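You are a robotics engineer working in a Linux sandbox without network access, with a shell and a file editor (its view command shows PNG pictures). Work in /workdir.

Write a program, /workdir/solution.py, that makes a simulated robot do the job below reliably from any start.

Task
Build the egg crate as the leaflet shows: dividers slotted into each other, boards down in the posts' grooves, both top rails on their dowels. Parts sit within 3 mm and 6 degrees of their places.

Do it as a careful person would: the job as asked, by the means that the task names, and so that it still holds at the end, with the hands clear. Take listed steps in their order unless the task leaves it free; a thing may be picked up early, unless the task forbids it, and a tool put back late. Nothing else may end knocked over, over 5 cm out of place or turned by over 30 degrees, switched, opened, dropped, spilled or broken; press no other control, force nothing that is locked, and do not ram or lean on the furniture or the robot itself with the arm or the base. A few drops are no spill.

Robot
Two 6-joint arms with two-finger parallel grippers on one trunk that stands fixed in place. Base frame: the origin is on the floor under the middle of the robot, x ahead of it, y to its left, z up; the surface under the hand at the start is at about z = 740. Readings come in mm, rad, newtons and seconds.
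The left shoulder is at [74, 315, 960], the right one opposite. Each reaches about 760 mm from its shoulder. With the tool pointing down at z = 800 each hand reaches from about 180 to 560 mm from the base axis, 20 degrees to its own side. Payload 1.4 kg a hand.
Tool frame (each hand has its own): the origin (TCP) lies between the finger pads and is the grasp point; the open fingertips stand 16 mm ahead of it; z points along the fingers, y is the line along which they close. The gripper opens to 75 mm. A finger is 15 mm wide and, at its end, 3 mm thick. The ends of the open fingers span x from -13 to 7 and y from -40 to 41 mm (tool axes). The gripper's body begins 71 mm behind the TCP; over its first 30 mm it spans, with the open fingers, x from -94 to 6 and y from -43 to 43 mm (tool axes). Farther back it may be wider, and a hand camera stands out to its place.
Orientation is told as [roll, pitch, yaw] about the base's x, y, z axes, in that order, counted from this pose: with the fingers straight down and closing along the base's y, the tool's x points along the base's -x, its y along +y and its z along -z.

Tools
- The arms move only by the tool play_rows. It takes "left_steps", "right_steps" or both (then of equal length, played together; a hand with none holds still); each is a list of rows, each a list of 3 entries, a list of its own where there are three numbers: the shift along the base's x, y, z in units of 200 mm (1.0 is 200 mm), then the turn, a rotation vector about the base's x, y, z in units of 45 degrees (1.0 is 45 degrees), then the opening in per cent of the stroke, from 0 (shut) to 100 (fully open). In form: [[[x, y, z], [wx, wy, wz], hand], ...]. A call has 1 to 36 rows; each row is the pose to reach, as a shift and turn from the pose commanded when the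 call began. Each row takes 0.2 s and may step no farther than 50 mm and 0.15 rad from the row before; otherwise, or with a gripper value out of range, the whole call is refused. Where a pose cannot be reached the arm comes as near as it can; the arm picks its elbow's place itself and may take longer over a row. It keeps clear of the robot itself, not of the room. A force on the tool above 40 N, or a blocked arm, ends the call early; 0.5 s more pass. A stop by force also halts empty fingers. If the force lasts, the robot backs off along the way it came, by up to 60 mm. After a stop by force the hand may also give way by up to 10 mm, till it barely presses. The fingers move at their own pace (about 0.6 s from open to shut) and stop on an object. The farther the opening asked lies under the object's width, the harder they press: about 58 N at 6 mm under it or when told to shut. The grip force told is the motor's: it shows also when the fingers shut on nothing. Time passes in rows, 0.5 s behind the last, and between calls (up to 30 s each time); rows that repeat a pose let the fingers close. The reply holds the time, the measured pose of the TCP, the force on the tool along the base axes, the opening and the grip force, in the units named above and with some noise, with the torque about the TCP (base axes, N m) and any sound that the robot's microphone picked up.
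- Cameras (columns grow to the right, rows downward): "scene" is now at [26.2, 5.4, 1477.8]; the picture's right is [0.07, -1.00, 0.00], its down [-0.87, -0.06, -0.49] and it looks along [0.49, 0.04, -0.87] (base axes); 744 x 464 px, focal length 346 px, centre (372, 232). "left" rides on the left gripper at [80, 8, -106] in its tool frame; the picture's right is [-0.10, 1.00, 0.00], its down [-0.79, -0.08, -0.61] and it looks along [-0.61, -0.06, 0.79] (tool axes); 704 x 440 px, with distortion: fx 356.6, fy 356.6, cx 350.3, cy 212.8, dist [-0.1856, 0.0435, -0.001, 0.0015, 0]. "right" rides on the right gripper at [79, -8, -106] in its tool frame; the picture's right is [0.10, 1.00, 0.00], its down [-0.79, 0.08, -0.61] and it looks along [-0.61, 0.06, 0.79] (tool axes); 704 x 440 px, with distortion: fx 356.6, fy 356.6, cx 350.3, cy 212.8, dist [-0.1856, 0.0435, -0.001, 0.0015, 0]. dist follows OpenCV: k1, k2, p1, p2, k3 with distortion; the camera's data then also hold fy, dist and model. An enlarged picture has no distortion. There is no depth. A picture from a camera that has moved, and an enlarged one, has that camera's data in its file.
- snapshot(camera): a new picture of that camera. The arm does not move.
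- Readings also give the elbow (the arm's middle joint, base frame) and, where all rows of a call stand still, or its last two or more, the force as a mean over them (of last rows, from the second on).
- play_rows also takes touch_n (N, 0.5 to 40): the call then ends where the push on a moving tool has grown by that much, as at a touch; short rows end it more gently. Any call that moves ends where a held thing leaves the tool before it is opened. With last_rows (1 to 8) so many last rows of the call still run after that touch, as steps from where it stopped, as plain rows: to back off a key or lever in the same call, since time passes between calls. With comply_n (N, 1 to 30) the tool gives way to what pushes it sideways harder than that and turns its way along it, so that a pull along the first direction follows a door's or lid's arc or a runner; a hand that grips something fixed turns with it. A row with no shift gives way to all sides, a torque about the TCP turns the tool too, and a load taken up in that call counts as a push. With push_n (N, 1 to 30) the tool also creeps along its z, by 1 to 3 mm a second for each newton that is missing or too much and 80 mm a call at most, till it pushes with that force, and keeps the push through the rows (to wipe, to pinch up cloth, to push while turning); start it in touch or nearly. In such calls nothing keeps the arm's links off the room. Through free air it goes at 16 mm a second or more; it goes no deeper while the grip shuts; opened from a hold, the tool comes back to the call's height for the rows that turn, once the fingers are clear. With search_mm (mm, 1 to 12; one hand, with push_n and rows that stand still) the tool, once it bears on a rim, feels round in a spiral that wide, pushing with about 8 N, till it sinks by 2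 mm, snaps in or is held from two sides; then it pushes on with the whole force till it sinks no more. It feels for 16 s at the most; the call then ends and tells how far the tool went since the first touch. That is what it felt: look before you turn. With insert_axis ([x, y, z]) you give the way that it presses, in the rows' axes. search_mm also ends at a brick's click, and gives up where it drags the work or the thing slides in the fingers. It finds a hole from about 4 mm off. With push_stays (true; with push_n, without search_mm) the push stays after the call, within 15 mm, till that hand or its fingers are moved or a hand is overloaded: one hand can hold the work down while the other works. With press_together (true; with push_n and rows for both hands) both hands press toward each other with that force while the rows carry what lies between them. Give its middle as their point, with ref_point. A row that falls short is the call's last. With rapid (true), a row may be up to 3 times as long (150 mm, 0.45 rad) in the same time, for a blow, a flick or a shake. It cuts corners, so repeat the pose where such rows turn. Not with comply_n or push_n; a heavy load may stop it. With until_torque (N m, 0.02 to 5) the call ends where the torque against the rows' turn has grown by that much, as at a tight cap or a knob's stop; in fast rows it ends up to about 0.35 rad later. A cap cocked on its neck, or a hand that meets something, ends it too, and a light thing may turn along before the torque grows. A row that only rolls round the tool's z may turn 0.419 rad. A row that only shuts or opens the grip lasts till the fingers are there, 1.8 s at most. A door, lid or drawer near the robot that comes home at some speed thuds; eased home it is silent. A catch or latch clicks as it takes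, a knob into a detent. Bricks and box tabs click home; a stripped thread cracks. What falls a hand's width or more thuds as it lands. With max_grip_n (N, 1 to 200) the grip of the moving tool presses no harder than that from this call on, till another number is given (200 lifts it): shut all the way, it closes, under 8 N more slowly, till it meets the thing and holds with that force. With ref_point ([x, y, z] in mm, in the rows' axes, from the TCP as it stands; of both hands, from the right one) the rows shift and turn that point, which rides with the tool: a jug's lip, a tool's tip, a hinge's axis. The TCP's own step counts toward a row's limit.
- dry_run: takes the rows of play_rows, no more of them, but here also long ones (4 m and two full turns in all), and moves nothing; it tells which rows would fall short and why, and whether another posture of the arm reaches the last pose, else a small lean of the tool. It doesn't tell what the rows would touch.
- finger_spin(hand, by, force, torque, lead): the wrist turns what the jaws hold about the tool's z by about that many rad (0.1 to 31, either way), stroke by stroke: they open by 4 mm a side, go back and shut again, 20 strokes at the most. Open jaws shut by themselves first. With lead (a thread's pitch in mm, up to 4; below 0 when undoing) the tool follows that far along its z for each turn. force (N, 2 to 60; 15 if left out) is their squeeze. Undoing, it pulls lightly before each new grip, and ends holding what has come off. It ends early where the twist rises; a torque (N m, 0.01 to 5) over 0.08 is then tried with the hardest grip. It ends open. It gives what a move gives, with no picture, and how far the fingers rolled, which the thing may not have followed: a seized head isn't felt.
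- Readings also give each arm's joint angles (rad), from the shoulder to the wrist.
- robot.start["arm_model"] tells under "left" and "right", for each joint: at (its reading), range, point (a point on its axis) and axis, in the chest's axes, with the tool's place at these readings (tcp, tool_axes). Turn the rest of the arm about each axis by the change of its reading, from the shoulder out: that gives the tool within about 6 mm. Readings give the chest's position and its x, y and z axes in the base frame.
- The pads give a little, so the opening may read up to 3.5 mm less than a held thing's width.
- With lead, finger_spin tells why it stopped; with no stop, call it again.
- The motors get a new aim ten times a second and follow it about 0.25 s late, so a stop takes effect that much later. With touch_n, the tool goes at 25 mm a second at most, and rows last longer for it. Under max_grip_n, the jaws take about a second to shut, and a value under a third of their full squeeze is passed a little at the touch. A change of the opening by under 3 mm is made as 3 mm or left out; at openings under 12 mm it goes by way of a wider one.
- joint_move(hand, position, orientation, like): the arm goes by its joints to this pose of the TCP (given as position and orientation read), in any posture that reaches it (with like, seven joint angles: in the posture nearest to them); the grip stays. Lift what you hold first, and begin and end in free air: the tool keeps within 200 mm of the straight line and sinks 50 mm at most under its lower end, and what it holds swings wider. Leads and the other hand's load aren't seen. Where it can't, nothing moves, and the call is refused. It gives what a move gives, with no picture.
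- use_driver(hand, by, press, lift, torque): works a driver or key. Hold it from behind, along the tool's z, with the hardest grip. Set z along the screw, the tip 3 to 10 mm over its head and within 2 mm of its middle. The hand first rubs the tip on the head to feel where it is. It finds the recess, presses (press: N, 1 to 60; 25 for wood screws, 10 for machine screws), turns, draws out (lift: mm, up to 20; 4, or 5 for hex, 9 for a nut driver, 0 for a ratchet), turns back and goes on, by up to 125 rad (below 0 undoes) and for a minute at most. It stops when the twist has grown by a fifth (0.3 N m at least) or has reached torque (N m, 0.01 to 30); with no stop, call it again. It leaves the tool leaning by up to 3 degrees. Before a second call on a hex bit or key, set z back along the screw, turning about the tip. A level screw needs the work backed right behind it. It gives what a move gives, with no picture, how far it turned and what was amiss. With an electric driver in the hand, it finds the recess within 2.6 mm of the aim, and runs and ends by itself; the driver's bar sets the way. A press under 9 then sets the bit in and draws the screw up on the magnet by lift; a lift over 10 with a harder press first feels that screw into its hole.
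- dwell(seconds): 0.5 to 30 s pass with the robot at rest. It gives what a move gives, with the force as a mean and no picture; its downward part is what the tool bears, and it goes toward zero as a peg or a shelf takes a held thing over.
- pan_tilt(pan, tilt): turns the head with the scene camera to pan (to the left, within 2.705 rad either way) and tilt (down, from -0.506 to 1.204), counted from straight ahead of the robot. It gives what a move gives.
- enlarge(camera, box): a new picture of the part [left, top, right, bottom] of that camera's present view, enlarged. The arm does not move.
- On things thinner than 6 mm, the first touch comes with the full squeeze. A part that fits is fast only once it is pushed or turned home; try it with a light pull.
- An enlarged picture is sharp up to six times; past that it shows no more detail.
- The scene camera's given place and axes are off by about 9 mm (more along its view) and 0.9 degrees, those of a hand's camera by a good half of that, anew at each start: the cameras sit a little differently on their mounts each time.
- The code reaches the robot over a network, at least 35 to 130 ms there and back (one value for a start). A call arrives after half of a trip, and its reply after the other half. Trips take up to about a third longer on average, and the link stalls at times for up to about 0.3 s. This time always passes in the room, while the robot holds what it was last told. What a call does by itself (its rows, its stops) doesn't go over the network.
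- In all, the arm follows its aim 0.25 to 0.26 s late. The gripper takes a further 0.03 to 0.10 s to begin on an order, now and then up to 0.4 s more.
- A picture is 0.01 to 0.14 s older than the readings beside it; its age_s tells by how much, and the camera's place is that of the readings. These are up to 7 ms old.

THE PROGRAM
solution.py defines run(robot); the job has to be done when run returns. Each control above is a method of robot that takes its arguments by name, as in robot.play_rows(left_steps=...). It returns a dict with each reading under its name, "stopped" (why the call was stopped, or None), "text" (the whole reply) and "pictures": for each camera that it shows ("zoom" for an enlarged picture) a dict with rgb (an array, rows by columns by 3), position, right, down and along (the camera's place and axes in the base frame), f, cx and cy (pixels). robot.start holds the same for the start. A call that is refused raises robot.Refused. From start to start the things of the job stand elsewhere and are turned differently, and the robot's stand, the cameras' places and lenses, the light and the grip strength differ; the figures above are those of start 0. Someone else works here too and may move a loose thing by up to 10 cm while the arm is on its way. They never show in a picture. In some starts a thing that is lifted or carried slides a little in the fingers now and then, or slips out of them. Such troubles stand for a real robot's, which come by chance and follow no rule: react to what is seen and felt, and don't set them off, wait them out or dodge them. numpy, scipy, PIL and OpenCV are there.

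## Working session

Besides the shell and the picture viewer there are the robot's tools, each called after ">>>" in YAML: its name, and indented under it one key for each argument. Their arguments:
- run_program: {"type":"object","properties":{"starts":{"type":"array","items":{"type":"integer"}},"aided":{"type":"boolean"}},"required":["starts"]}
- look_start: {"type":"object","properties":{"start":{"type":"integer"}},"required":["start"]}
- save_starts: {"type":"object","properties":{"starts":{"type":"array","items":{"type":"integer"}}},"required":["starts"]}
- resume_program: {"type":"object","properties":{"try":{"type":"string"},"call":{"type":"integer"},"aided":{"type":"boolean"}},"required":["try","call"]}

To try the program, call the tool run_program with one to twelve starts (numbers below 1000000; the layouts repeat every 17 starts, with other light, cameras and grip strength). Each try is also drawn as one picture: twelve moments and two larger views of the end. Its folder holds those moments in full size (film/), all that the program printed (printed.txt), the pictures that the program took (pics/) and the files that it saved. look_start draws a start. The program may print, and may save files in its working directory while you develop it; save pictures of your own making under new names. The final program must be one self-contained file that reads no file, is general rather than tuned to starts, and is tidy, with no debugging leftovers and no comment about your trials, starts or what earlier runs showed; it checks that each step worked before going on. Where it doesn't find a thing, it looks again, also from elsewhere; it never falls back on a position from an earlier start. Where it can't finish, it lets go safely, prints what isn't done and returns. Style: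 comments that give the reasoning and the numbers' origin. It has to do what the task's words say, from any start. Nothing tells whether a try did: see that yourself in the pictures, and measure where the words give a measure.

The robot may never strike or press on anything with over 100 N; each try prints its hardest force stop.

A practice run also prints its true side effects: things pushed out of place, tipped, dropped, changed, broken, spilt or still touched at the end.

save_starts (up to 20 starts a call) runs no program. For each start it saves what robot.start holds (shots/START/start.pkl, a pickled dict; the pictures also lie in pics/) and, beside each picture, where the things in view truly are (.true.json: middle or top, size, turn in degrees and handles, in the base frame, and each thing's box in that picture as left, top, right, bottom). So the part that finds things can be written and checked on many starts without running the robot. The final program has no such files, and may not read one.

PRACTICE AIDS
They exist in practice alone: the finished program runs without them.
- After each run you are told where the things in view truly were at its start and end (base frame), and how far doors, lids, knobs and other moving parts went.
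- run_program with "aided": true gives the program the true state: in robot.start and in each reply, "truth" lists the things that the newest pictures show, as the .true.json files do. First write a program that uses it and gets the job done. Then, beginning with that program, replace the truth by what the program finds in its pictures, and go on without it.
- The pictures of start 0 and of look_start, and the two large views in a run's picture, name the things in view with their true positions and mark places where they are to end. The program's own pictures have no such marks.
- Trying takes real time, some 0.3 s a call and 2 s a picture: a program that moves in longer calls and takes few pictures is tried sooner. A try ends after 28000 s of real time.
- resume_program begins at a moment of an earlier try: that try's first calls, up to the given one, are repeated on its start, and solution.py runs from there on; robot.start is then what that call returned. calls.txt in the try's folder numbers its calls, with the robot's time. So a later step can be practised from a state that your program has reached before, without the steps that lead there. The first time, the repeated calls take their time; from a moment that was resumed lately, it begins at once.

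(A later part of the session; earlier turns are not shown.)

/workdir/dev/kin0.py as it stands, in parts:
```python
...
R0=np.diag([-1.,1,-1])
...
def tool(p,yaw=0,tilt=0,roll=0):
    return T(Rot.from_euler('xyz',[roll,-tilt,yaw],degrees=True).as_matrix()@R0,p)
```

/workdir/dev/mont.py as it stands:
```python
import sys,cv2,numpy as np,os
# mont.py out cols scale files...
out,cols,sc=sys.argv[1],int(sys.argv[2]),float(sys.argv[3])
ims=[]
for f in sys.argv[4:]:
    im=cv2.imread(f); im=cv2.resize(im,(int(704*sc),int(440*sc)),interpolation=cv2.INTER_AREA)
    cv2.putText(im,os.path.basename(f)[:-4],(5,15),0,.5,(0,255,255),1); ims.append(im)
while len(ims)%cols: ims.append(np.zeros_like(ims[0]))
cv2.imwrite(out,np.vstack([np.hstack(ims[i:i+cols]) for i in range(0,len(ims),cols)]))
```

View /workdir/dev/a.png

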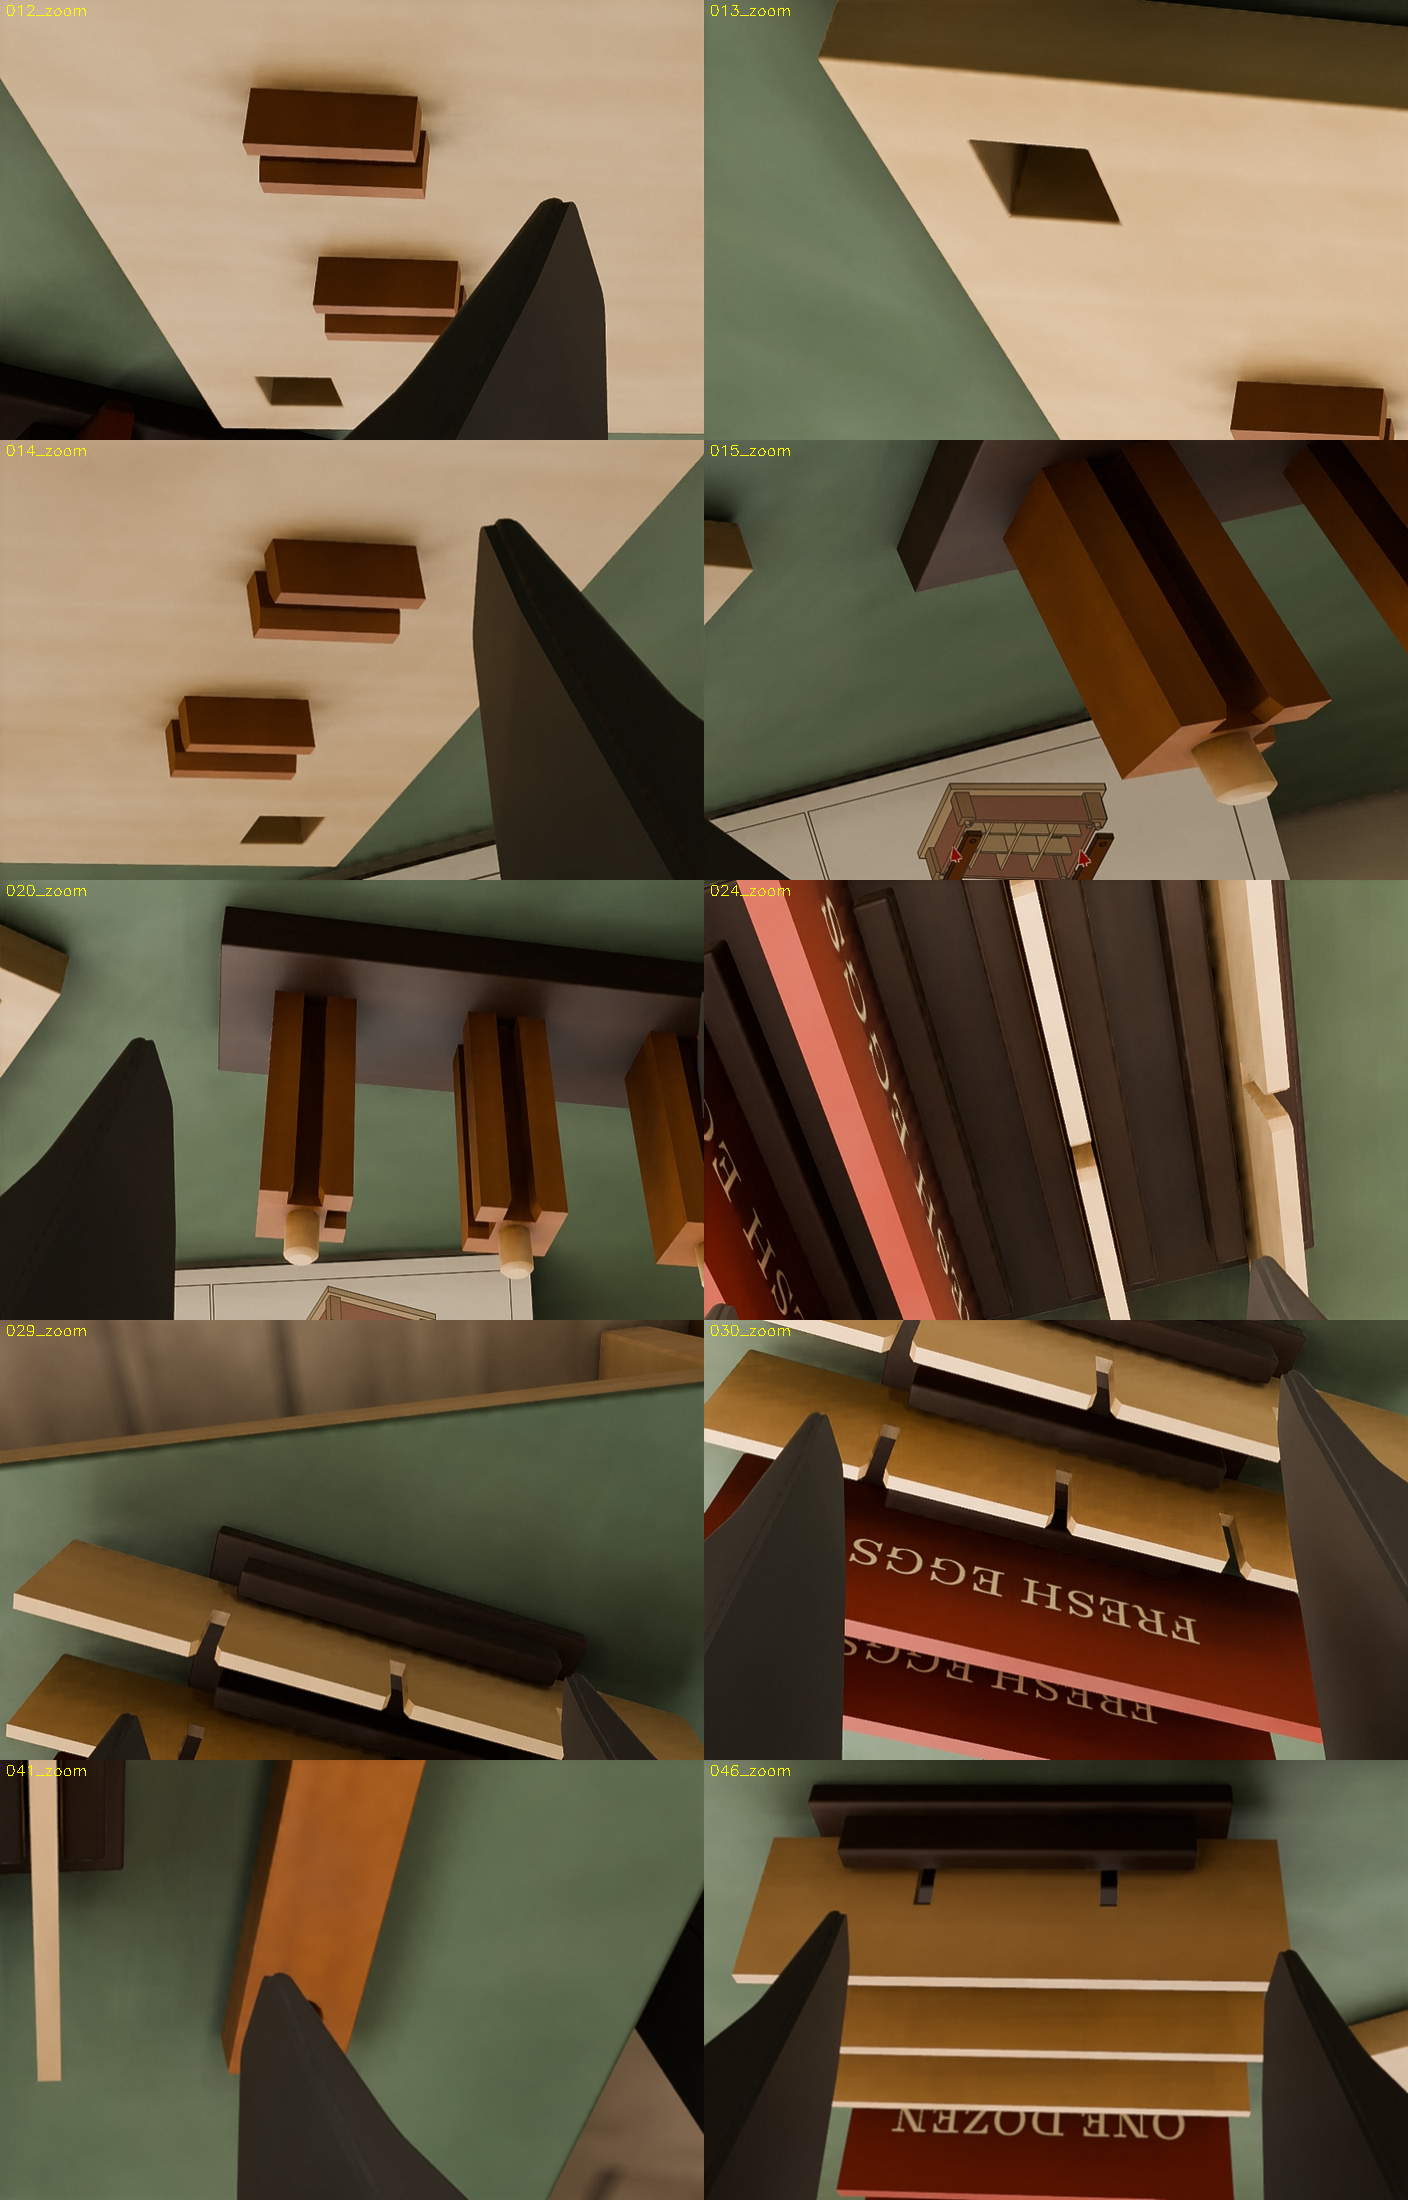

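```bash
mkdir -p /workdir/src; cd /workdir
cat > src/10_geometry.py <<'E'
import cv2
import numpy as np
from scipy.spatial import cKDTree
from scipy.spatial.transform import Rotation

# ----------------------------------------------------------------------------
# Poses: 4 x 4 matrices, millimetres and radians
# ----------------------------------------------------------------------------
DEG = np.pi / 180
EX, EY, EZ = np.eye(3)


def unit(v):
    v = np.asarray(v, float)
    return v / np.maximum(np.linalg.norm(v, axis=-1, keepdims=True), 1e-12)


def rot(vector):
    return cv2.Rodrigues(np.asarray(vector, float))[0]


def rotvec(R):
    return Rotation.from_matrix(R).as_rotvec()


def pose(p=(0, 0, 0), R=None):
    T = np.eye(4)
    T[:3, 3] = p
    if R is not None:
        T[:3, :3] = R
    return T


def flat(x, y, z, yaw=0.0):
    return pose((x, y, z), rot((0, 0, yaw)))


def yaw_of(T):
    return np.arctan2(T[1, 0], T[0, 0])


def wrap(angle, period=2 * np.pi):
    return (angle + period / 2) % period - period / 2


def inv(T):
    return pose(-T[:3, :3].T @ T[:3, 3], T[:3, :3].T)


def apply(T, points):
    return np.asarray(points, float) @ T[:3, :3].T + T[:3, 3]


def shifted(T, by):
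    return pose(T[:3, 3] + by, T[:3, :3])


def nudge(T, twist):
    """T moved by (shift, turn), both in its own axes."""
    return T @ pose(twist[:3], rot(twist[3:]))


def twist_between(A, B):
    """The nudge that takes A to B."""
    D = inv(A) @ B
    return np.r_[D[:3, 3], rotvec(D[:3, :3])]


def blend(A, B, share):
    return nudge(A, share * twist_between(A, B))


def spread(shift, turn_deg):
    """Standard deviations of a pose: mm along and degrees about its three axes."""
    return np.r_[np.ones(3) * shift, np.ones(3) * np.asarray(turn_deg) * DEG]


# ----------------------------------------------------------------------------
# Shapes: edges for the cameras, boxes for hiding and for collisions
# ----------------------------------------------------------------------------
class Shape:
    """Each edge is (start, end, normal of one face, normal of the other, round)."""

    def __init__(self):
        self.edges, self.boxes = [], np.zeros((0, 2, 3))
        self._samples = None

    def solid(self, lo, hi):
        self.boxes = np.concatenate([self.boxes, [[np.minimum(lo, hi), np.maximum(lo, hi)]]])
        return self

    def prism(self, outline, axis, lo, hi, hole=False, smooth=False, rims=(0, 1), sides=True):
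        """An outline (in the two other axes, in their order) drawn out along an axis."""
        pts = np.insert(np.asarray(outline, float), axis, 0, axis=1)
        up, nxt = np.eye(3)[axis], np.roll(pts, -1, axis=0)
        sense = np.sign(np.cross(pts, nxt).sum(0) @ up) * (-1 if hole else 1)
        normals = unit(np.cross(nxt - pts, up)) * sense
        for a, b, n, before in zip(pts, nxt, normals, np.roll(normals, 1, axis=0)):
            for end in rims:
                lift = up * (lo, hi)[end]
                self.edges.append((a + lift, b + lift, n, up * (2 * end - 1), False))
            if sides:
                self.edges.append((a + up * lo, a + up * hi, n, before, smooth))
        return self

    def block(self, lo, hi, **options):
        outline = [(lo[0], lo[1]), (hi[0], lo[1]), (hi[0], hi[1]), (lo[0], hi[1])]
        return self.prism(outline, 2, lo[2], hi[2], **options).solid(lo, hi)

    @property
    def samples(self):
        """Points about 1.5 mm apart: place, direction, two normals, round, rank on the edge."""
        if self._samples is None:
            rows = []
            for a, b, n1, n2, smooth in self.edges:
                length = np.linalg.norm(b - a)
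                count = max(1, int(length / 1.5))
                for i in range(count):
                    place = a + (b - a) * (i + 0.5) / count
                    rows.append(np.r_[place, (b - a) / length, n1, n2, smooth, i - count // 2])
            self._samples = np.array(rows).reshape(-1, 14)
        return self._samples


def circle(x, y, radius, corners=16):
    angle = np.arange(corners) * 2 * np.pi / corners
    return np.c_[x + radius * np.cos(angle), y + radius * np.sin(angle)]


def square(x, y, half):
    return np.array([(-1, -1), (1, -1), (1, 1), (-1, 1)]) * half + (x, y)


class Frame:
    """A pose, in the room or on a parent frame, and the shape that rides on it."""

    def __init__(self, local, shape=None, parent=None, name=""):
        self.local, self.shape, self.parent, self.name = local, shape, parent, name

    @property
    def world(self):
        return self.local if self.parent is None else self.parent.world @ self.local

    def rides_on(self, other):
        return self is other or (self.parent is not None and self.parent.rides_on(other))

    def attach(self, parent):
        world = self.world
        self.parent = parent
        self.local = world if parent is None else inv(parent.world) @ world


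E
cat > src/30_vision.py <<'E'
# ----------------------------------------------------------------------------
# Vision: the edges of the known shapes are fitted to the edges in the pictures
# ----------------------------------------------------------------------------
def given_pose(picture):
    axes = np.c_[picture["right"], picture["down"], picture["along"]]
    return pose(picture["position"], Rotation.from_matrix(axes).as_matrix())


class View:
    """One picture, with the frame of its camera (x right, y down, z along)."""

    def __init__(self, picture, camera):
        self.camera = camera
        self.rgb = np.asarray(picture["rgb"])
        self.size = np.array(self.rgb.shape[1::-1])
        self.f = np.array([picture["f"], picture.get("fy", picture["f"])], float)
        # The given centre counts from the picture's corner, an index from the first pixel's middle.
        self.centre = np.array([picture["cx"], picture["cy"]], float) - 0.5
        self.dist = np.asarray(picture.get("dist", np.zeros(5)), float)
        # The root evens out the contrast of edges in shade and in full light.
        self.tone = cv2.GaussianBlur(np.sqrt(self.rgb.astype(np.float32) + 8) * 16, (0, 0), 0.7)
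        self.blind = None

    def pixels(self, local):
        """Pixels of points in the camera's axes."""
        x, y = np.moveaxis(local[..., :2] / np.maximum(local[..., 2:], 1.0), -1, 0)
        if self.dist.any():
            k1, k2, p1, p2, k3 = self.dist
            r2 = x * x + y * y
            gain = 1 + r2 * (k1 + r2 * (k2 + r2 * k3))
            gain = np.where(r2 < 3, gain, 1.0)  # the lens formula only holds inside the picture
            x, y = (x * gain + 2 * p1 * x * y + p2 * (r2 + 2 * x * x),
                    y * gain + p1 * (r2 + 2 * y * y) + 2 * p2 * x * y)
        return np.stack([x, y], -1) * self.f + self.centre

    def project(self, points):
        return self.pixels(apply(inv(self.camera.world), points))

    def rays(self, pixels):
        """Directions, in the camera's axes, of pixels."""
        K = np.array([[self.f[0], 0, self.centre[0]], [0, self.f[1], self.centre[1]], [0, 0, 1]])
        xy = cv2.undistortPointsIter(np.asarray(pixels, float).reshape(-1, 1, 2), K, self.dist, None, None,
                                     (cv2.TERM_CRITERIA_COUNT, 30, 0))[:, 0]
        return np.c_[xy, np.ones(len(xy))]

    def on_level(self, pixels, z):
        """Where the rays of pixels meet the level z."""
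        T = self.camera.world
        rays = self.rays(pixels) @ T[:3, :3].T
        return T[:3, 3] + rays * ((z - T[2, 3]) / rays[:, 2:])

    def inside(self, uv, margin=4):
        ok = ((uv > margin) & (uv < self.size - 1 - margin)).all(-1)
        if self.blind is not None:
            u, v = np.moveaxis(np.clip(uv.round(), 0, self.size - 1).astype(int), -1, 0)
            ok &= self.blind[v, u] == 0
        return ok

    def read(self, image, uv):
        """The image at pixels of any array shape, interpolated."""
        points = uv.reshape(-1, 2).astype(np.float32)
        padded = np.resize(points, (len(points) // 1024 + 1, 1024, 2))  # remap takes 32767 a side at most
        out = cv2.remap(image, padded, None, cv2.INTER_LINEAR, borderMode=cv2.BORDER_REPLICATE)
        return out.reshape(-1, *image.shape[2:])[:len(points)].reshape(*uv.shape[:-1], *image.shape[2:])


def hidden(eye, points, bodies, inset=0.25):
    """Which points lie behind a box of a body. The inset keeps a box from hiding its own edges."""
    out = np.zeros(len(points), bool)
    for body in bodies:
        back = inv(body.world)
        start = apply(back, eye).astype(np.float32)
        rays = (apply(back, points) - start).astype(np.float32)
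        scale = (1 / np.where(np.abs(rays) < 1e-6, 1e-6, rays)).T
        boxes = body.shape.boxes + np.array([[inset], [-inset]])

        def crosses(box, columns):
            t = (box - start).astype(np.float32)[:, :, None] * columns
            enter, leave = np.minimum(*t).max(0), np.maximum(*t).min(0)
            return (enter < leave) & (enter < 1) & (leave > 0)

        near = np.flatnonzero(crosses(np.array([boxes[:, 0].min(0), boxes[:, 1].max(0)]), scale) & ~out)
        if len(near):
            for box in boxes:
                out[near] |= crosses(box, scale[:, near])
    return out


class Marks:
    """The points on the bodies' edges that a view should show, about pitch pixels apart."""

    def __init__(self, view, bodies, screens, pitch=6.0):
        self.view, self.bodies = view, bodies
        eye = view.camera.world[:3, 3]
        owner, rows = [], []
        for i, body in enumerate(bodies):
            s = body.shape.samples
            sight = apply(inv(body.world), eye) - s[:, :3]
            span = np.linalg.norm(sight, axis=1)
            faces1, faces2 = ((sight * s[:, k:k + 3]).sum(1) > 0 for k in (6, 9))
            ok = np.where(s[:, 12] > 0, faces1 != faces2, faces1 | faces2)
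            across = np.linalg.norm(np.cross(sight, s[:, 3:6]), axis=1) / span
            every = pitch * span / (1.5 * view.f[0] * np.maximum(across, 0.05))
            ok &= s[:, 13] % 2 ** np.clip(np.log2(every).round(), 0, 6) == 0
            rows.append(s[ok])
            owner.append(np.full(ok.sum(), i))
        rows, self.owner = np.concatenate(rows), np.concatenate(owner)
        self.place, self.along = rows[:, :3], rows[:, 3:6]
        self.update()
        self.keep(view.inside(self.uv) & (self.local[:, 2] > 20))
        self.keep(~hidden(eye, self.points, screens))

    def keep(self, which):
        for name in ("owner", "place", "along", "points", "local", "uv", "normal"):
            setattr(self, name, getattr(self, name)[which])

    def update(self):
        poses = np.array([b.world for b in self.bodies])[self.owner]
        self.points = np.einsum("nij,nj->ni", poses[:, :3, :3], self.place) + poses[:, :3, 3]
        back = inv(self.view.camera.world)
        self.local = apply(back, self.points)
        self.uv = self.view.pixels(self.local)
        ahead = self.local + 0.1 * np.einsum("nij,nj->ni", poses[:, :3, :3], self.along) @ back[:3, :3].T
        self.normal = unit(self.view.pixels(ahead) - self.uv)[:, ::-1] * (1, -1)

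    def slopes(self, frame):
        """Pixels across its edge that each mark moves for a nudge of the frame."""
        sign = np.array([b.rides_on(frame) for b in self.bodies], float)[self.owner]
        sign -= self.view.camera.rides_on(frame)
        if not sign.any():
            return np.zeros((len(sign), 6))
        push = np.stack([((self.view.pixels(self.local + 0.01 * e) - self.uv) * self.normal).sum(1)
                         for e in np.eye(3)], 1) * 100
        to_frame = inv(frame.world) @ self.view.camera.world
        push = push @ to_frame[:3, :3].T * sign[:, None]
        return np.c_[push, np.cross(apply(to_frame, self.local), push)]

    def profiles(self, reach):
        """Edge strength along each mark's normal, at whole pixels from -reach to reach."""
        steps = np.arange(-reach - 1, reach + 2.0)
        tangent = self.normal[:, ::-1] * (1, -1)
        line = self.uv[:, None] + steps[:, None] * self.normal[:, None]
        lines = [self.view.read(self.view.tone, line + k * tangent[:, None]) for k in (-2, 0, 2)]
        colour = sum(lines) / 3
        across = np.linalg.norm(colour[:, 2:] - colour[:, :-2], axis=2) / 2
        along = np.linalg.norm(lines[2] - lines[0], axis=2)[:, 1:-1] / 4
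        # An edge that runs another way than the model's is not the one looked for.
        return np.maximum(across - 1.5 * np.maximum(along - 1, 0), 0) * self.view.inside(line[:, 1:-1], 1)

    def search(self, reach):
        """Finds the edges within reach: their offsets and how sure each is (0 to 1)."""
        strength = self.profiles(reach + 2)
        left, middle, right = strength[:, 1:-3], strength[:, 2:-2], strength[:, 3:-1]
        peak = (middle > left) & (middle >= right) & (middle > FAINT)
        # A sharp step stands out against its flanks, a soft shadow does not.
        crisp = middle - 0.5 * np.minimum(strength[:, :-4], strength[:, 4:])
        # Sharpening draws a faint echo beside each strong edge.
        peak &= middle > 0.25 * cv2.dilate(strength, np.ones((1, 9)))[:, 2:-2]
        self.offsets = np.arange(-reach, reach + 1) + 0.5 * (right - left) / np.maximum(2 * middle - left - right, 1e-6)
        self.sure = peak * np.clip(crisp / CLEAR, 0, 1)
        self.origin, self.searched = self.uv.copy(), self.normal.copy()

    def residuals(self, width):
        """Offset to the likeliest edge of each mark, and its weight."""
        moved = ((self.uv - self.origin) * self.searched).sum(1)
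        offsets = self.offsets - moved[:, None]
        weight = self.sure / (1 + (offsets / width) ** 2) ** 2
        best = weight.argmax(1)[:, None]
        return np.take_along_axis(offsets, best, 1)[:, 0], np.take_along_axis(weight, best, 1)[:, 0]


FAINT, CLEAR = 2.0, 7.0  # edge strengths, tone per pixel: just above the grain, and beyond doubt


def fit(views, bodies, screens, free, widths=(4, 2, 1), priors=None):
    """Nudges the free frames ({frame: standard deviations}) till the bodies' edges lie on the pictures'.

    Returns the marks of each view and the covariance of the free frames."""
    priors = priors or {frame: frame.local for frame in free}
    stiffness = np.diag(np.concatenate([1 / np.maximum(s, 1e-7) ** 2 for s in free.values()]))
    for width in widths:
        marks = [Marks(view, bodies, screens) for view in views]
        marks = [m for m in marks if len(m.uv)]
        for m in marks:
            m.search(int(3 * width + 1))
        for _ in range(4):
            H = stiffness.copy()
            b = stiffness @ np.concatenate([twist_between(f.local, priors[f]) for f in free])
            for m in marks:
                offset, weight = m.residuals(width)
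                # Neighbouring marks err alike, so each counts as good to a whole width only.
                J = np.hstack([m.slopes(f) for f in free]) * np.sqrt(weight)[:, None] / width
                H += J.T @ J
                b += J.T @ (offset * np.sqrt(weight) / width)
            for frame, step in zip(free, np.linalg.solve(H, b).reshape(-1, 6)):
                frame.local = nudge(frame.local, step)
            for m in marks:
                m.update()
    return marks, np.linalg.inv(H)


def support(marks, body=None):
    """How many marks (of one body) there are, and the share of them that lies on an edge."""
    hits = [np.zeros(0)]
    for m in marks:
        mine = np.array([body is None or b is body for b in m.bodies])[m.owner]
        hits.append((m.residuals(1.0)[1] > 0.15)[mine])
    hits = np.concatenate(hits)
    return len(hits), hits.mean() if len(hits) else 0.0


E
cat > dev/shapes0.py <<'E'
D=dict(fl=125,fw=99,ft=18,px=105,py=79,sock=7.5,cx=82,cl=11,cy=25,gap=2.5,cw=6.5,ch=10,cc=1.5,
 slot=2.5,sx=50,sy=25,sd=25,sc=2.,sch=3.,ph=70,ten=15,tw=7,gr=3.5,gd=6,dr=5,dh=12,dc=1.5,hr=5.6,gc=1.5,gch=4,
 bl=107,bw=25,bh=17,pp=58,rl=55,rw=78,rb=45,rg=2.5,rt=7,rh=22,rl2=55,rw2=97,rb2=45,pitch=38,ry=79)
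def floor_shape(D):
    s=Shape().block((-D['fl'],-D['fw'],-D['ft']),(D['fl'],D['fw'],0),rims=(1,))
    for a in(-1,1):
        for b in(-1,1):
            s.prism(square(a*D['px'],b*D['py'],D['sock']),2,-15,0,hole=True,rims=(1,),sides=False)
            for c in(-1,1):
                o=np.array([(D['gap'],0),(D['cw'],0),(D['cw'],D['ch']),(D['gap']+D['cc'],D['ch']),(D['gap'],D['ch']-3)])*(c,1)+(b*D['cy'],0)
                s.prism(o,0,a*D['cx']-D['cl'],a*D['cx']+D['cl'])
                s.solid((a*D['cx']-D['cl'],b*D['cy']+c*D['gap'],0),(a*D['cx']+D['cl'],b*D['cy']+c*D['cw'],D['ch']-3))
                s.solid((a*D['cx']-D['cl'],b*D['cy']+c*(D['gap']+D['cc']),0),(a*D['cx']+D['cl'],b*D['cy']+c*D['cw'],D['ch']))
    return s
def divider_shape(D,half,slots,up):
    o=[(half,0),(-half,0),(-half,50)]
    w,c,ch,d=D['slot'],D['sc'],D['sch'],D['sd']
    for x in slots: o+=[(x-w-c,50),(x-w,50-ch),(x-w,50-d),(x+w,50-d),(x+w,50-ch),(x+w+c,50)]
    o=np.array(o+[(half,50)],float)
    fz=(lambda z:z) if up else (lambda z:50-z)
    o[:,1]=fz(o[:,1])
    s=Shape().prism(o,1,-2,2).solid((-half,-2,fz(0)),(half,2,fz(50-d)))
    e=[-half]+[v for x in slots for v in(x-w,x+w)]+[half]
    for a,b in zip(e[::2],e[1::2]): s.solid((a,-2,fz(0)),(b,2,fz(50)))
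    return s
def post_shape(D):
    g,i,H=D['gr'],12-D['gd'],D['ph']
    o=[(-12,-12),(12,-12),(12,-g),(i,-g),(i,g),(12,g),(12,12),(g,12),(g,i),(-g,i),(-g,12),(-12,12)]
    s=Shape().prism(o,2,0,H-D['gch'],rims=(0,))
    g2=g+D['gc']
    o=[(-12,-12),(12,-12),(12,-g2),(i,-g2),(i,g2),(12,g2),(12,12),(g2,12),(g2,i),(-g2,i),(-g2,12),(-12,12)]
    s.prism(o,2,0,H,rims=(1,),sides=False)
    s.solid((-12,-12,0),(i,i,H)).solid((-12,-12,0),(12,-g,H)).solid((-12,-12,0),(-g,12,H)).solid((g,g,0),(12,12,H))
    s.prism(circle(0,0,D['dr'],24),2,H,H+D['dh']-D['dc'],smooth=True,rims=())
    s.prism(circle(0,0,D['dr']-D['dc']),2,H,H+D['dh'],rims=(1,),sides=False)
    r=D['dr']*.8; s.solid((-r,-r,H),(r,r,H+D['dh']-1))
    return s
def rail_shape(D):
    s=Shape().block((-94,-12,0),(94,12,14))
    for a in(-1,1): s.prism(circle(a*D['ry'],0,D['hr']),2,0,14,hole=True,rims=(1,),sides=False)
    return s
def stand_shape(D,n,l,w,b,th):
    s=Shape().block((-l,-w,0),(l,w,8),rims=(1,))
    for k in range(n):
        y=(k-(n-1)/2)*D['pitch']; g=th[k]/2+D['rg']-2
        s.block((-b,y+g,8),(b,y+g+D['rt'],D['rh']),rims=(1,)); s.block((-b,y-g-D['rt'],8),(b,y-g,D['rh']),rims=(1,))
    return s
def shapes(D):
    return dict(floor=floor_shape(D),long=divider_shape(D,100,[-D['sx'],0,D['sx']],True),cross=divider_shape(D,74,[-D['sy'],D['sy']],False),
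      side=Shape().block((-98.5,-3,0),(98.5,3,68)),end=Shape().block((-72.5,-3,0),(72.5,3,68)),post=post_shape(D),rail=rail_shape(D),
      block=Shape().block((-D['bl'],-D['bw'],0),(D['bl'],D['bw'],D['bh']),rims=(1,)),
      lstand=stand_shape(D,4,D['rl'],D['rw'],D['rb'],[4,4,6,6]),rstand=stand_shape(D,5,D['rl2'],D['rw2'],D['rb2'],[4,4,4,6,6]))
def draw(view,marks,scale=1):
    im=cv2.resize(view.rgb[:,:,::-1],None,fx=scale,fy=scale,interpolation=cv2.INTER_LINEAR).copy()
    m=[m for m in marks if m.view is view]
    if m:
        m=m[0]
        w=m.residuals(1.)[1] if hasattr(m,'sure') else np.ones(len(m.uv))
        for p,ww in zip(m.uv,w):
            cv2.circle(im,tuple((((p+.5)*scale-.5)*8).round().astype(int)),6,(0,255,0) if ww>.15 else (255,0,255),-1,cv2.LINE_AA,3)
    return im
E
cat > dev/t2.py <<'E'
import json,pickle,time
for f in ['src/10_geometry.py','src/30_vision.py','dev/shapes0.py']: exec(open(f).read())
np.set_printoptions(precision=2,suppress=True,linewidth=150)
def load(p):
    d=json.load(open(p+'.json')); d['rgb']=cv2.imread(p+'.png')[:,:,::-1].copy(); return d
S=shapes(D)
t=json.load(open('shots/0/pics/000_scene.true.json'))['things']
kind={'egg crate floor':('floor',758),'corner post':('post',757),'long divider':('long',748),'long side board':('side',748),'end board':('end',748),'top rail':('rail',740),'cross divider':('cross',748)}
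B=[Frame(flat(*x['centre'][:2],kind[x['name']][1],x['yaw']*DEG),S[kind[x['name']][0]],name=kind[x['name']][0]) for x in t]
B+=[Frame(flat(408,337,740,-113*DEG),S['lstand'],name='lstand'),Frame(flat(651,316,740,-108*DEG),S['block'],name='block'),Frame(flat(512,-250,740,-81*DEG),S['rstand'],name='rstand')]
if __name__=='__main__':
    P=[load('runs/003_start0/pics/%03d_zoom'%i) for i in (8,9,10)]
    im=cv2.imread('runs/003_start0/cross.png'); P.append(dict(P[0],f=1457.5,cx=-167.9,cy=282.6,rgb=im[:,:,::-1].copy()))
    cam=Frame(given_pose(P[0])); V=[View(p,cam) for p in P]
    t0=time.time()
    c0=cam.local
    m,C=fit(V,B[:16],B,{cam:spread(9,.9)},widths=(16,8,4,2))
    print(time.time()-t0,twist_between(c0,cam.local)/spread(1,1),support(m))
    m=[Marks(v,B,B) for v in V]
    ims=[draw(v,m) for v in V]
    cv2.imwrite('dev/a.png',np.vstack([np.hstack(ims[:2]),np.hstack(ims[2:])]))
E
python3 dev/t2.py
```

```text
0.47203636169433594 [-11.47   4.15  -7.99   0.6    0.87   0.13] (3704, np.float64(0.8120950323974082))
```

View /workdir/dev/a.png

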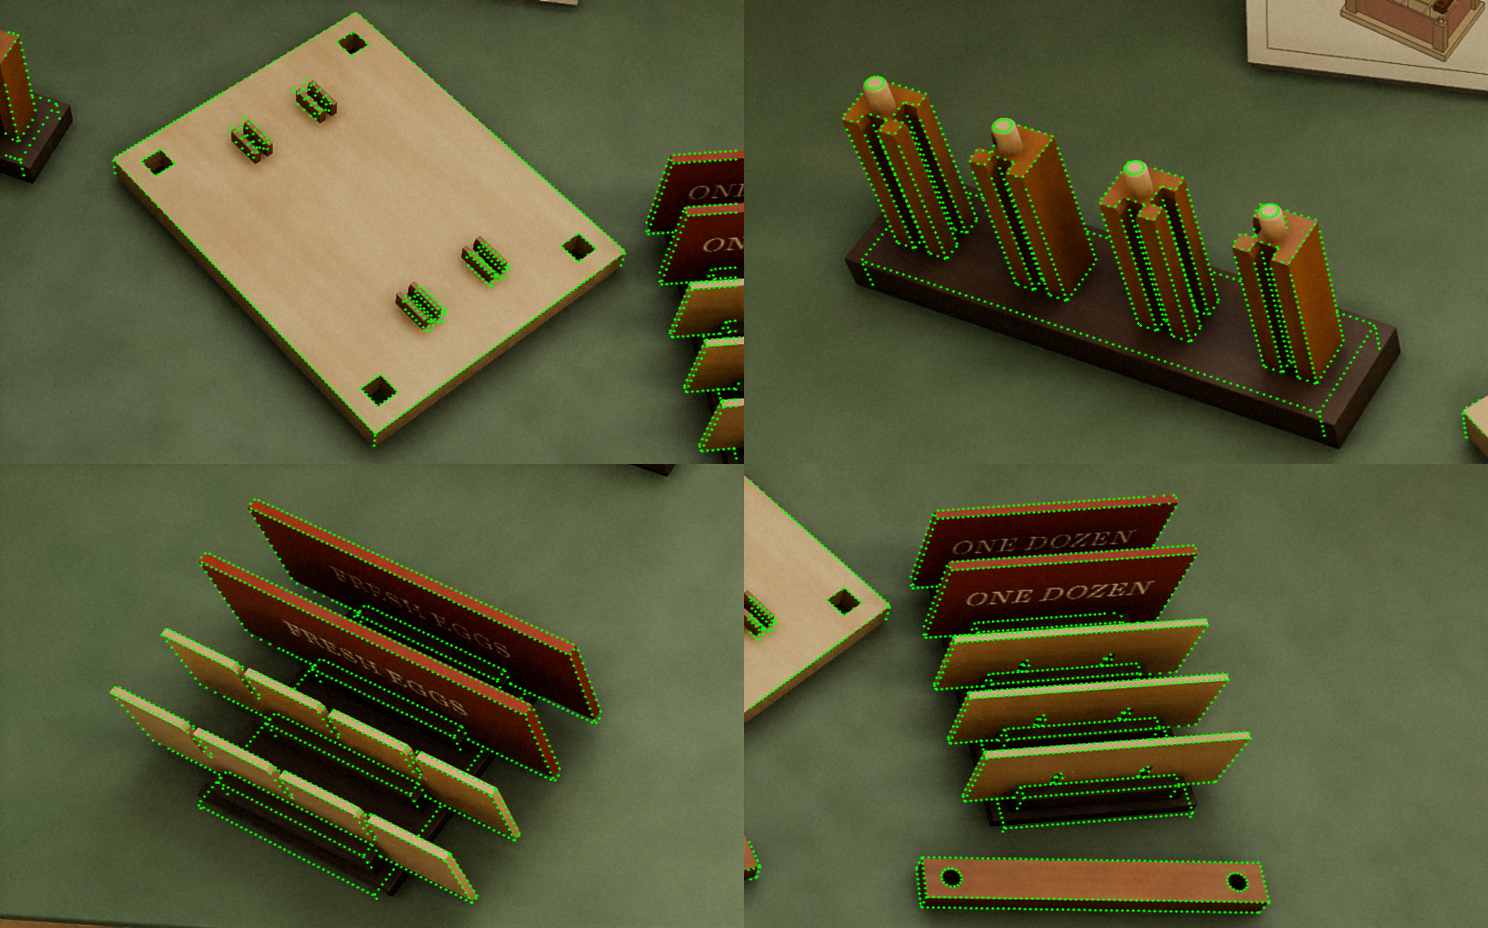

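```bash
cd /workdir; cat > dev/e5.py <<'E'
def run(robot):
    log=[]; st={}
    def keep(tag,r,**kw):
        d={k:v for k,v in r.items() if k not in('truth',)}; d['tag']=tag; d.update(kw); log.append(d)
        return r
    def jm(h,G):
        o=Rot.from_matrix(G[:3,:3]@R0.T).as_euler('xyz')
        r=robot.joint_move(hand=h,position=G[:3,3].tolist(),orientation=o.tolist())
        keep('jm',r,hand=h,cmd=G); st[h]=G; return r
    def go(h,d,g,n=8,**kw):
        rs=[[(np.array(d)*(i+1)/n/200).tolist(),[0,0,0],g] for i in range(n)]
        r=keep('rows',robot.play_rows(**{h+'_steps':rs},**kw),hand=h)
        print(h,d,r['stopped'],r[h+'_position'],r[h+'_ft_force'],r[h+'_gripper_width'],r[h+'_finger_force']); return r
    def zoomat(P,z):
        p=robot.start['pictures']['scene']; d=np.array(P)-p['position']; c=(p['cx']+p['f']*(d@p['right'])/(d@p['along']),p['cy']+p['f']*(d@p['down'])/(d@p['along']))
        w,hh=372/z,232/z
        keep('zoom',robot.enlarge(camera='scene',box=[max(0,c[0]-w),max(0,c[1]-hh),min(744,c[0]+w),min(464,c[1]+hh)]),hand='scene')
    jm('left',tool([380,130,860],-90,0)); jm('right',tool([380,-170,900],70,35))
    for g in (100,50,0):
        go('left',[0,0,0],g,5); go('right',[0,0,0],g,5)
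        for h in('left','right'): keep('snap',robot.snapshot(camera=h),hand=h)
        zoomat([380,130,920],3)
    jm('right',tool([430,-260,880],99,0))
    jm('left',tool([420,60,860],-90,35)); zoomat([420,110,900],2.5)
    jm('left',tool([420,60,860],-60,0,-35)); zoomat([420,110,900],2.5)
    jm('left',tool([470,130,830],-25,15))
    go('left',[0,0,-62],0,touch_n=20)
    go('left',[20,-120,0],0,12)
    go('left',[0,0,100],0)
    jm('left',tool([300,450,950],0,0))
    go('right',[0,0,0],40,4)
    go('right',[7,0,-85],40)
    keep('snap',robot.snapshot(camera='right'),hand='right')
    go('right',[0,0,0],0,5)
    keep('snap',robot.snapshot(camera='right'),hand='right')
    go('right',[-30,0,0],0,10)
    keep('snap',robot.snapshot(camera='right'),hand='right')
    go('right',[0,0,0],40,4)
    go('right',[0,0,100],40)
    pickle.dump(log,open('log.pkl','wb'))
E
cat dev/kin0.py dev/e5.py > solution.py
```

```text
(no output)
```

>>> run_program:
  starts: [0]

```text
start 0: the program crashed; ended at 16 s after 21 calls; force stops 0; side effects: none; picture: runs/009_start0/film.png
truly, at the start (base frame, mm): egg crate floor middle [575.0, 7.0, 754.0], turned -137.0 degrees; corner post middle [679.0, 398.0, 790.0], turned 162.0 degrees; corner post middle [660.0, 343.0, 790.0], turned 72.0 degrees; corner post middle [642.0, 288.0, 790.0], turned 162.0 degrees; corner post middle [624.0, 233.0, 790.0], turned 72.0 degrees; long divider middle [355.0, 359.0, 773.0], turned -113.0 degrees; long side board middle [425.0, 330.0, 782.0], turned -113.0 degrees; end board middle [550.0, -244.0, 782.0], turned -81.0 degrees; top rail middle [376.0, -256.0, 747.0], turned -87.0 degrees; long divider middle [390.0, 345.0, 773.0], turned -113.0 degrees; long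 side board middle [460.0, 315.0, 782.0], turned -113.0 degrees; end board middle [587.0, -238.0, 782.0], turned -81.0 degrees; top rail middle [347.0, 20.0, 747.0], turned -68.0 degrees; cross divider middle [437.0, -262.0, 773.0], turned -81.0 degrees; cross divider middle [475.0, -256.0, 773.0], turned -81.0 degrees; cross divider middle [512.0, -250.0, 773.0], turned -81.0 degrees
truly, at the end (base frame, mm): egg crate floor middle [575.0, 7.0, 754.0], turned -137.0 degrees; corner post middle [679.0, 398.0, 790.0], turned 162.0 degrees; corner post middle [660.0, 343.0, 790.0], turned 72.0 degrees; corner post middle [642.0, 288.0, 790.0], turned 162.0 degrees; corner post middle [624.0, 233.0, 790.0], turned 72.0 degrees; long divider middle [355.0, 359.0, 773.0], turned -113.0 degrees; long side board middle [425.0, 330.0, 782.0], turned -113.0 degrees; end board middle [550.0, -244.0, 782.0], turned -81.0 degrees; top rail middle [376.0, -256.0, 747.0], turned -87.0 degrees; long divider middle [390.0, 345.0, 773.0], turned -113.0 degrees; long side board middle [460.0, 315.0, 782.0], turned -113.0 degrees; end board middle [587.0, -238.0, 782.0], turned -81.0 degrees; top rail middle [347.0, 20.0, 747.0], turned -68.0 degrees; cross divider middle [437.0, -262.0, 773.0], turned -81.0 degrees; cross divider middle [475.0, -256.0, 773.0], turned -81.0 degrees; cross divider middle [512.0, -250.0, 773.0], turned -81.0 degrees
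left [0, 0, 0] None [379.4, 127.8, 869.9] [1.0, -0.6, 0.8] 74.9 0.0
right [0, 0, 0] None [380.0, -172.6, 897.9] [3.2, 0.7, 0.8] 74.9 0.1
left [0, 0, 0] None [379.2, 127.9, 869.8] [-1.1, -0.2, 0.9] 38.0 0.0
right [0, 0, 0] None [380.5, -172.3, 897.9] [2.9, 0.5, 0.2] 38.0 0.1
left [0, 0, 0] None [379.5, 127.9, 869.4] [-0.2, -0.1, 1.1] 0.0 44.6
right [0, 0, 0] None [380.1, -172.3, 897.7] [1.8, 0.5, -0.3] 0.0 44.2
Traceback (most recent call last):
  File "solution.py", line 61, in run
    jm('left',tool([420,60,860],-60,0,-35)); zoomat([420,110,900],2.5)
    ~~^^^^^^^^^^^^^^^^^^^^^^^^^^^^^^^^^^^^^
  File "solution.py", line 44, in jm
    r=robot.joint_move(hand=h,position=G[:3,3].tolist(),orientation=o.tolist())
Refused: it found no way there; nothing moved
```

```bash
cd /workdir; cd runs/009*/pics; ls *.png | tr '\n' ' '
```

```text
000_left.png 000_right.png 000_scene.png 006_left.png 007_right.png 008_zoom.png 011_left.png 012_right.png 013_zoom.png 017_left.png 018_right.png 019_zoom.png 022_zoom.png 
```

```bash
cd /workdir; sed -i "s/    jm('left',tool(\[420,60,860\],-60,0,-35)).*/    jm('left',tool([420,160,860],0,10)); zoomat([420,160,900],2.5)/" dev/e5.py; cat dev/kin0.py dev/e5.py > solution.py
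```

```text
(no output)
```

>>> run_program:
  starts: [0]

```text
start 0: the program ran to its end; ended at 40 s after 36 calls; force stops 0; side effects: none; picture: runs/010_start0/film.png
truly, at the start (base frame, mm): egg crate floor middle [575.0, 7.0, 754.0], turned -137.0 degrees; corner post middle [679.0, 398.0, 790.0], turned 162.0 degrees; corner post middle [660.0, 343.0, 790.0], turned 72.0 degrees; corner post middle [642.0, 288.0, 790.0], turned 162.0 degrees; corner post middle [624.0, 233.0, 790.0], turned 72.0 degrees; long divider middle [355.0, 359.0, 773.0], turned -113.0 degrees; long side board middle [425.0, 330.0, 782.0], turned -113.0 degrees; end board middle [550.0, -244.0, 782.0], turned -81.0 degrees; top rail middle [376.0, -256.0, 747.0], turned -87.0 degrees; long divider middle [390.0, 345.0, 773.0], turned -113.0 degrees; long side board middle [460.0, 315.0, 782.0], turned -113.0 degrees; end board middle [587.0, -238.0, 782.0], turned -81.0 degrees; top rail middle [347.0, 20.0, 747.0], turned -68.0 degrees; cross divider middle [437.0, -262.0, 773.0], turned -81.0 degrees; cross divider middle [475.0, -256.0, 773.0], turned -81.0 degrees; cross divider middle [512.0, -250.0, 773.0], turned -81.0 degrees
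truly, at the end (base frame, mm): egg crate floor middle [574.0, -15.0, 754.0], turned -130.0 degrees; corner post middle [679.0, 398.0, 790.0], turned 162.0 degrees; corner post middle [660.0, 343.0, 790.0], turned 72.0 degrees; corner post middle [642.0, 288.0, 790.0], turned 162.0 degrees; corner post middle [624.0, 233.0, 790.0], turned 72.0 degrees; long divider middle [355.0, 359.0, 773.0], turned -113.0 degrees; long side board middle [425.0, 330.0, 782.0], turned -113.0 degrees; end board middle [550.0, -244.0, 782.0], turned -81.0 degrees; top rail middle [376.0, -256.0, 747.0], turned -87.0 degrees; long divider middle [390.0, 345.0, 773.0], turned -113.0 degrees; long side board middle [460.0, 315.0, 782.0], turned -113.0 degrees; end board middle [587.0, -240.0, 782.0], turned -82.0 degrees; top rail middle [347.0, 20.0, 747.0], turned -68.0 degrees; cross divider middle [433.0, -262.0, 773.0], turned -81.0 degrees; cross divider middle [474.0, -256.0, 773.0], turned -81.0 degrees; cross divider middle [512.0, -250.0, 773.0], turned -81.0 degrees
left [0, 0, 0] None [379.4, 127.8, 869.9] [1.0, -0.6, 0.8] 74.9 0.0
right [0, 0, 0] None [380.0, -172.6, 897.9] [3.2, 0.7, 0.8] 74.9 0.1
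left [0, 0, 0] None [379.2, 127.9, 869.8] [-1.1, -0.2, 0.9] 38.0 0.0
right [0, 0, 0] None [380.5, -172.3, 897.9] [2.9, 0.5, 0.2] 38.0 0.1
left [0, 0, 0] None [379.5, 127.9, 869.4] [-0.2, -0.1, 1.1] 0.0 44.6
right [0, 0, 0] None [380.1, -172.3, 897.7] [1.8, 0.5, -0.3] 0.0 44.2
left [0, 0, -62] None [475.1, 132.6, 781.2] [0.4, -0.1, 1.5] 0.0 44.9
left [20, -120, 0] None [477.2, 35.1, 772.8] [-7.4, 5.5, 0.5] 0.0 44.5
left [0, 0, 100] None [497.9, 14.3, 855.8] [-1.5, 1.6, -2.6] 0.0 44.1
right [0, 0, 0] None [427.2, -255.4, 880.7] [-3.8, -0.3, -1.3] 29.9 0.1
right [7, 0, -85] None [437.6, -254.4, 806.1] [1.1, 0.5, 1.7] 29.9 0.0
right [0, 0, 0] None [437.2, -254.6, 805.8] [-1.1, 1.6, 6.9] 2.9 58.2
right [-30, 0, 0] None [429.0, -254.0, 804.9] [3.6, 1.0, 6.3] 2.9 57.8
right [0, 0, 0] None [416.4, -257.0, 799.0] [0.0, -1.0, 0.4] 29.9 0.0
right [0, 0, 100] None [404.2, -259.9, 880.2] [0.2, -0.3, -2.4] 29.9 0.0
```

```bash
cd /workdir; cd runs/010*/pics; ls *.png | tr '\n' ' '; python3 ../../../dev/mont.py ../../../dev/a.png 2 1 006_left.png 007_right.png 017_left.png 018_right.png 008_zoom.png 022_zoom.png 024_zoom.png $(ls *right.png | tail -1)
```

```text
000_left.png 000_right.png 000_scene.png 006_left.png 007_right.png 008_zoom.png 011_left.png 012_right.png 013_zoom.png 017_left.png 018_right.png 019_zoom.png 022_zoom.png 025_zoom.png 035_right.png 037_right.png 040_right.png [ WARN:0@0.063] global loadsave.cpp:275 findDecoder imread_('024_zoom.png'): can't open/read file: check file path/integrity
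Traceback (most recent call last):
  File "/workdir/runs/010_start0/pics/../../../dev/mont.py", line 6, in <module>
    im=cv2.imread(f); im=cv2.resize(im,(int(704*sc),int(440*sc)),interpolation=cv2.INTER_AREA)
                         ~~~~~~~~~~^^^^^^^^^^^^^^^^^^^^^^^^^^^^^^^^^^^^^^^^^^^^^^^^^^^^^^^^^^^
cv2.error: OpenCV(4.12.0) /io/opencv/modules/imgproc/src/resize.cpp:4208: error: (-215:Assertion failed) !ssize.empty() in function 'resize'
```

View /workdir/dev/a.png

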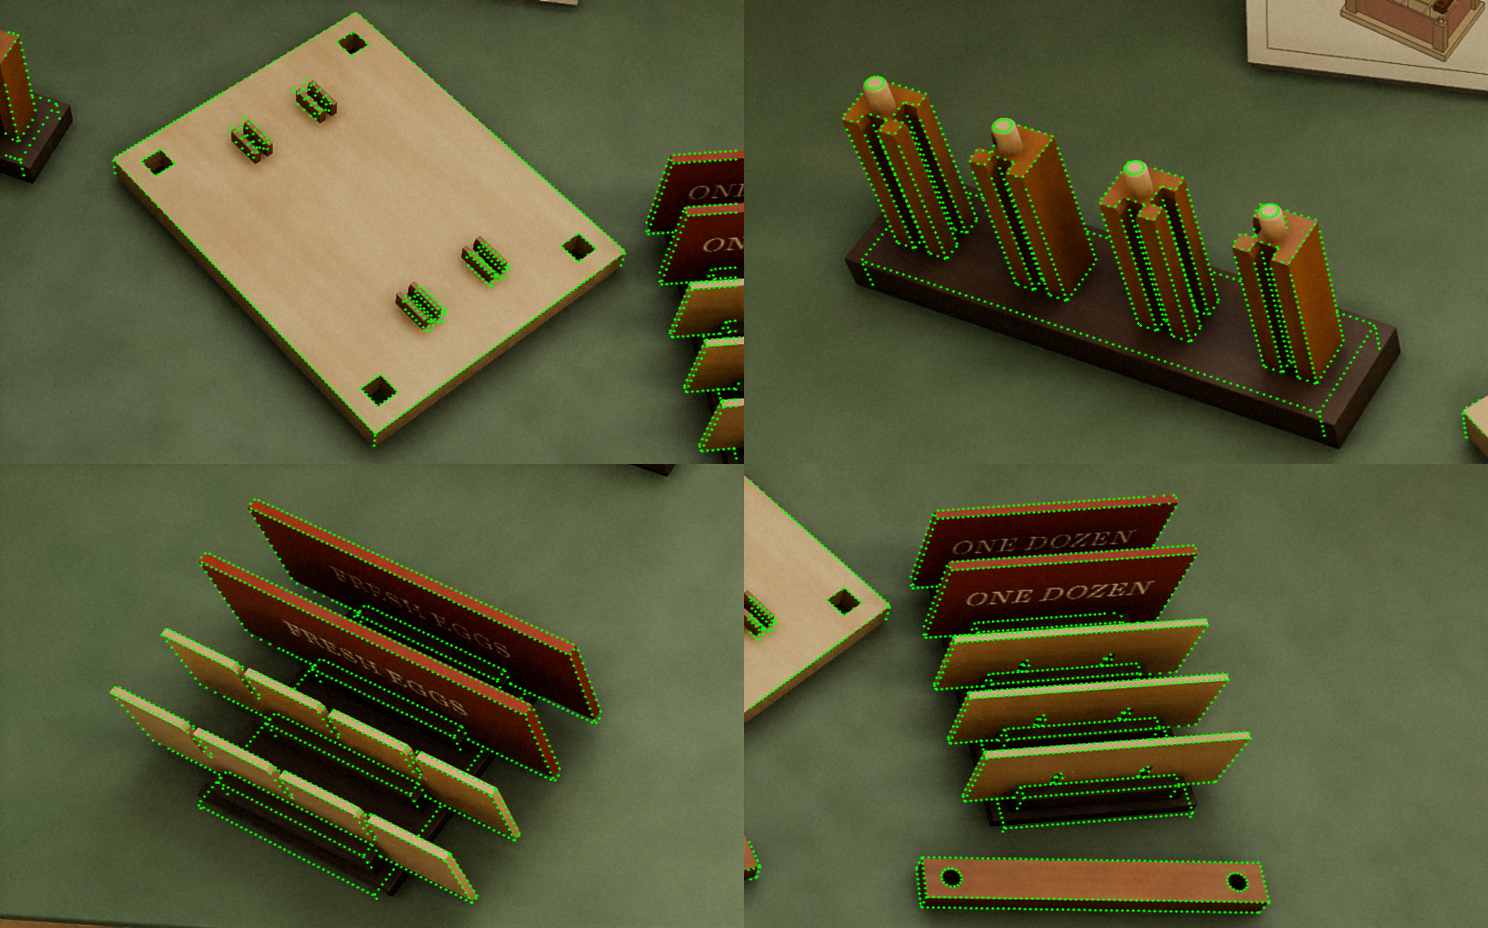

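```bash
cd /workdir; cd runs/010*/pics; python3 ../../../dev/mont.py ../../../dev/a.png 2 1 006_left.png 007_right.png 017_left.png 018_right.png 008_zoom.png 022_zoom.png 025_zoom.png 040_right.png
```

```text
(no output)
```

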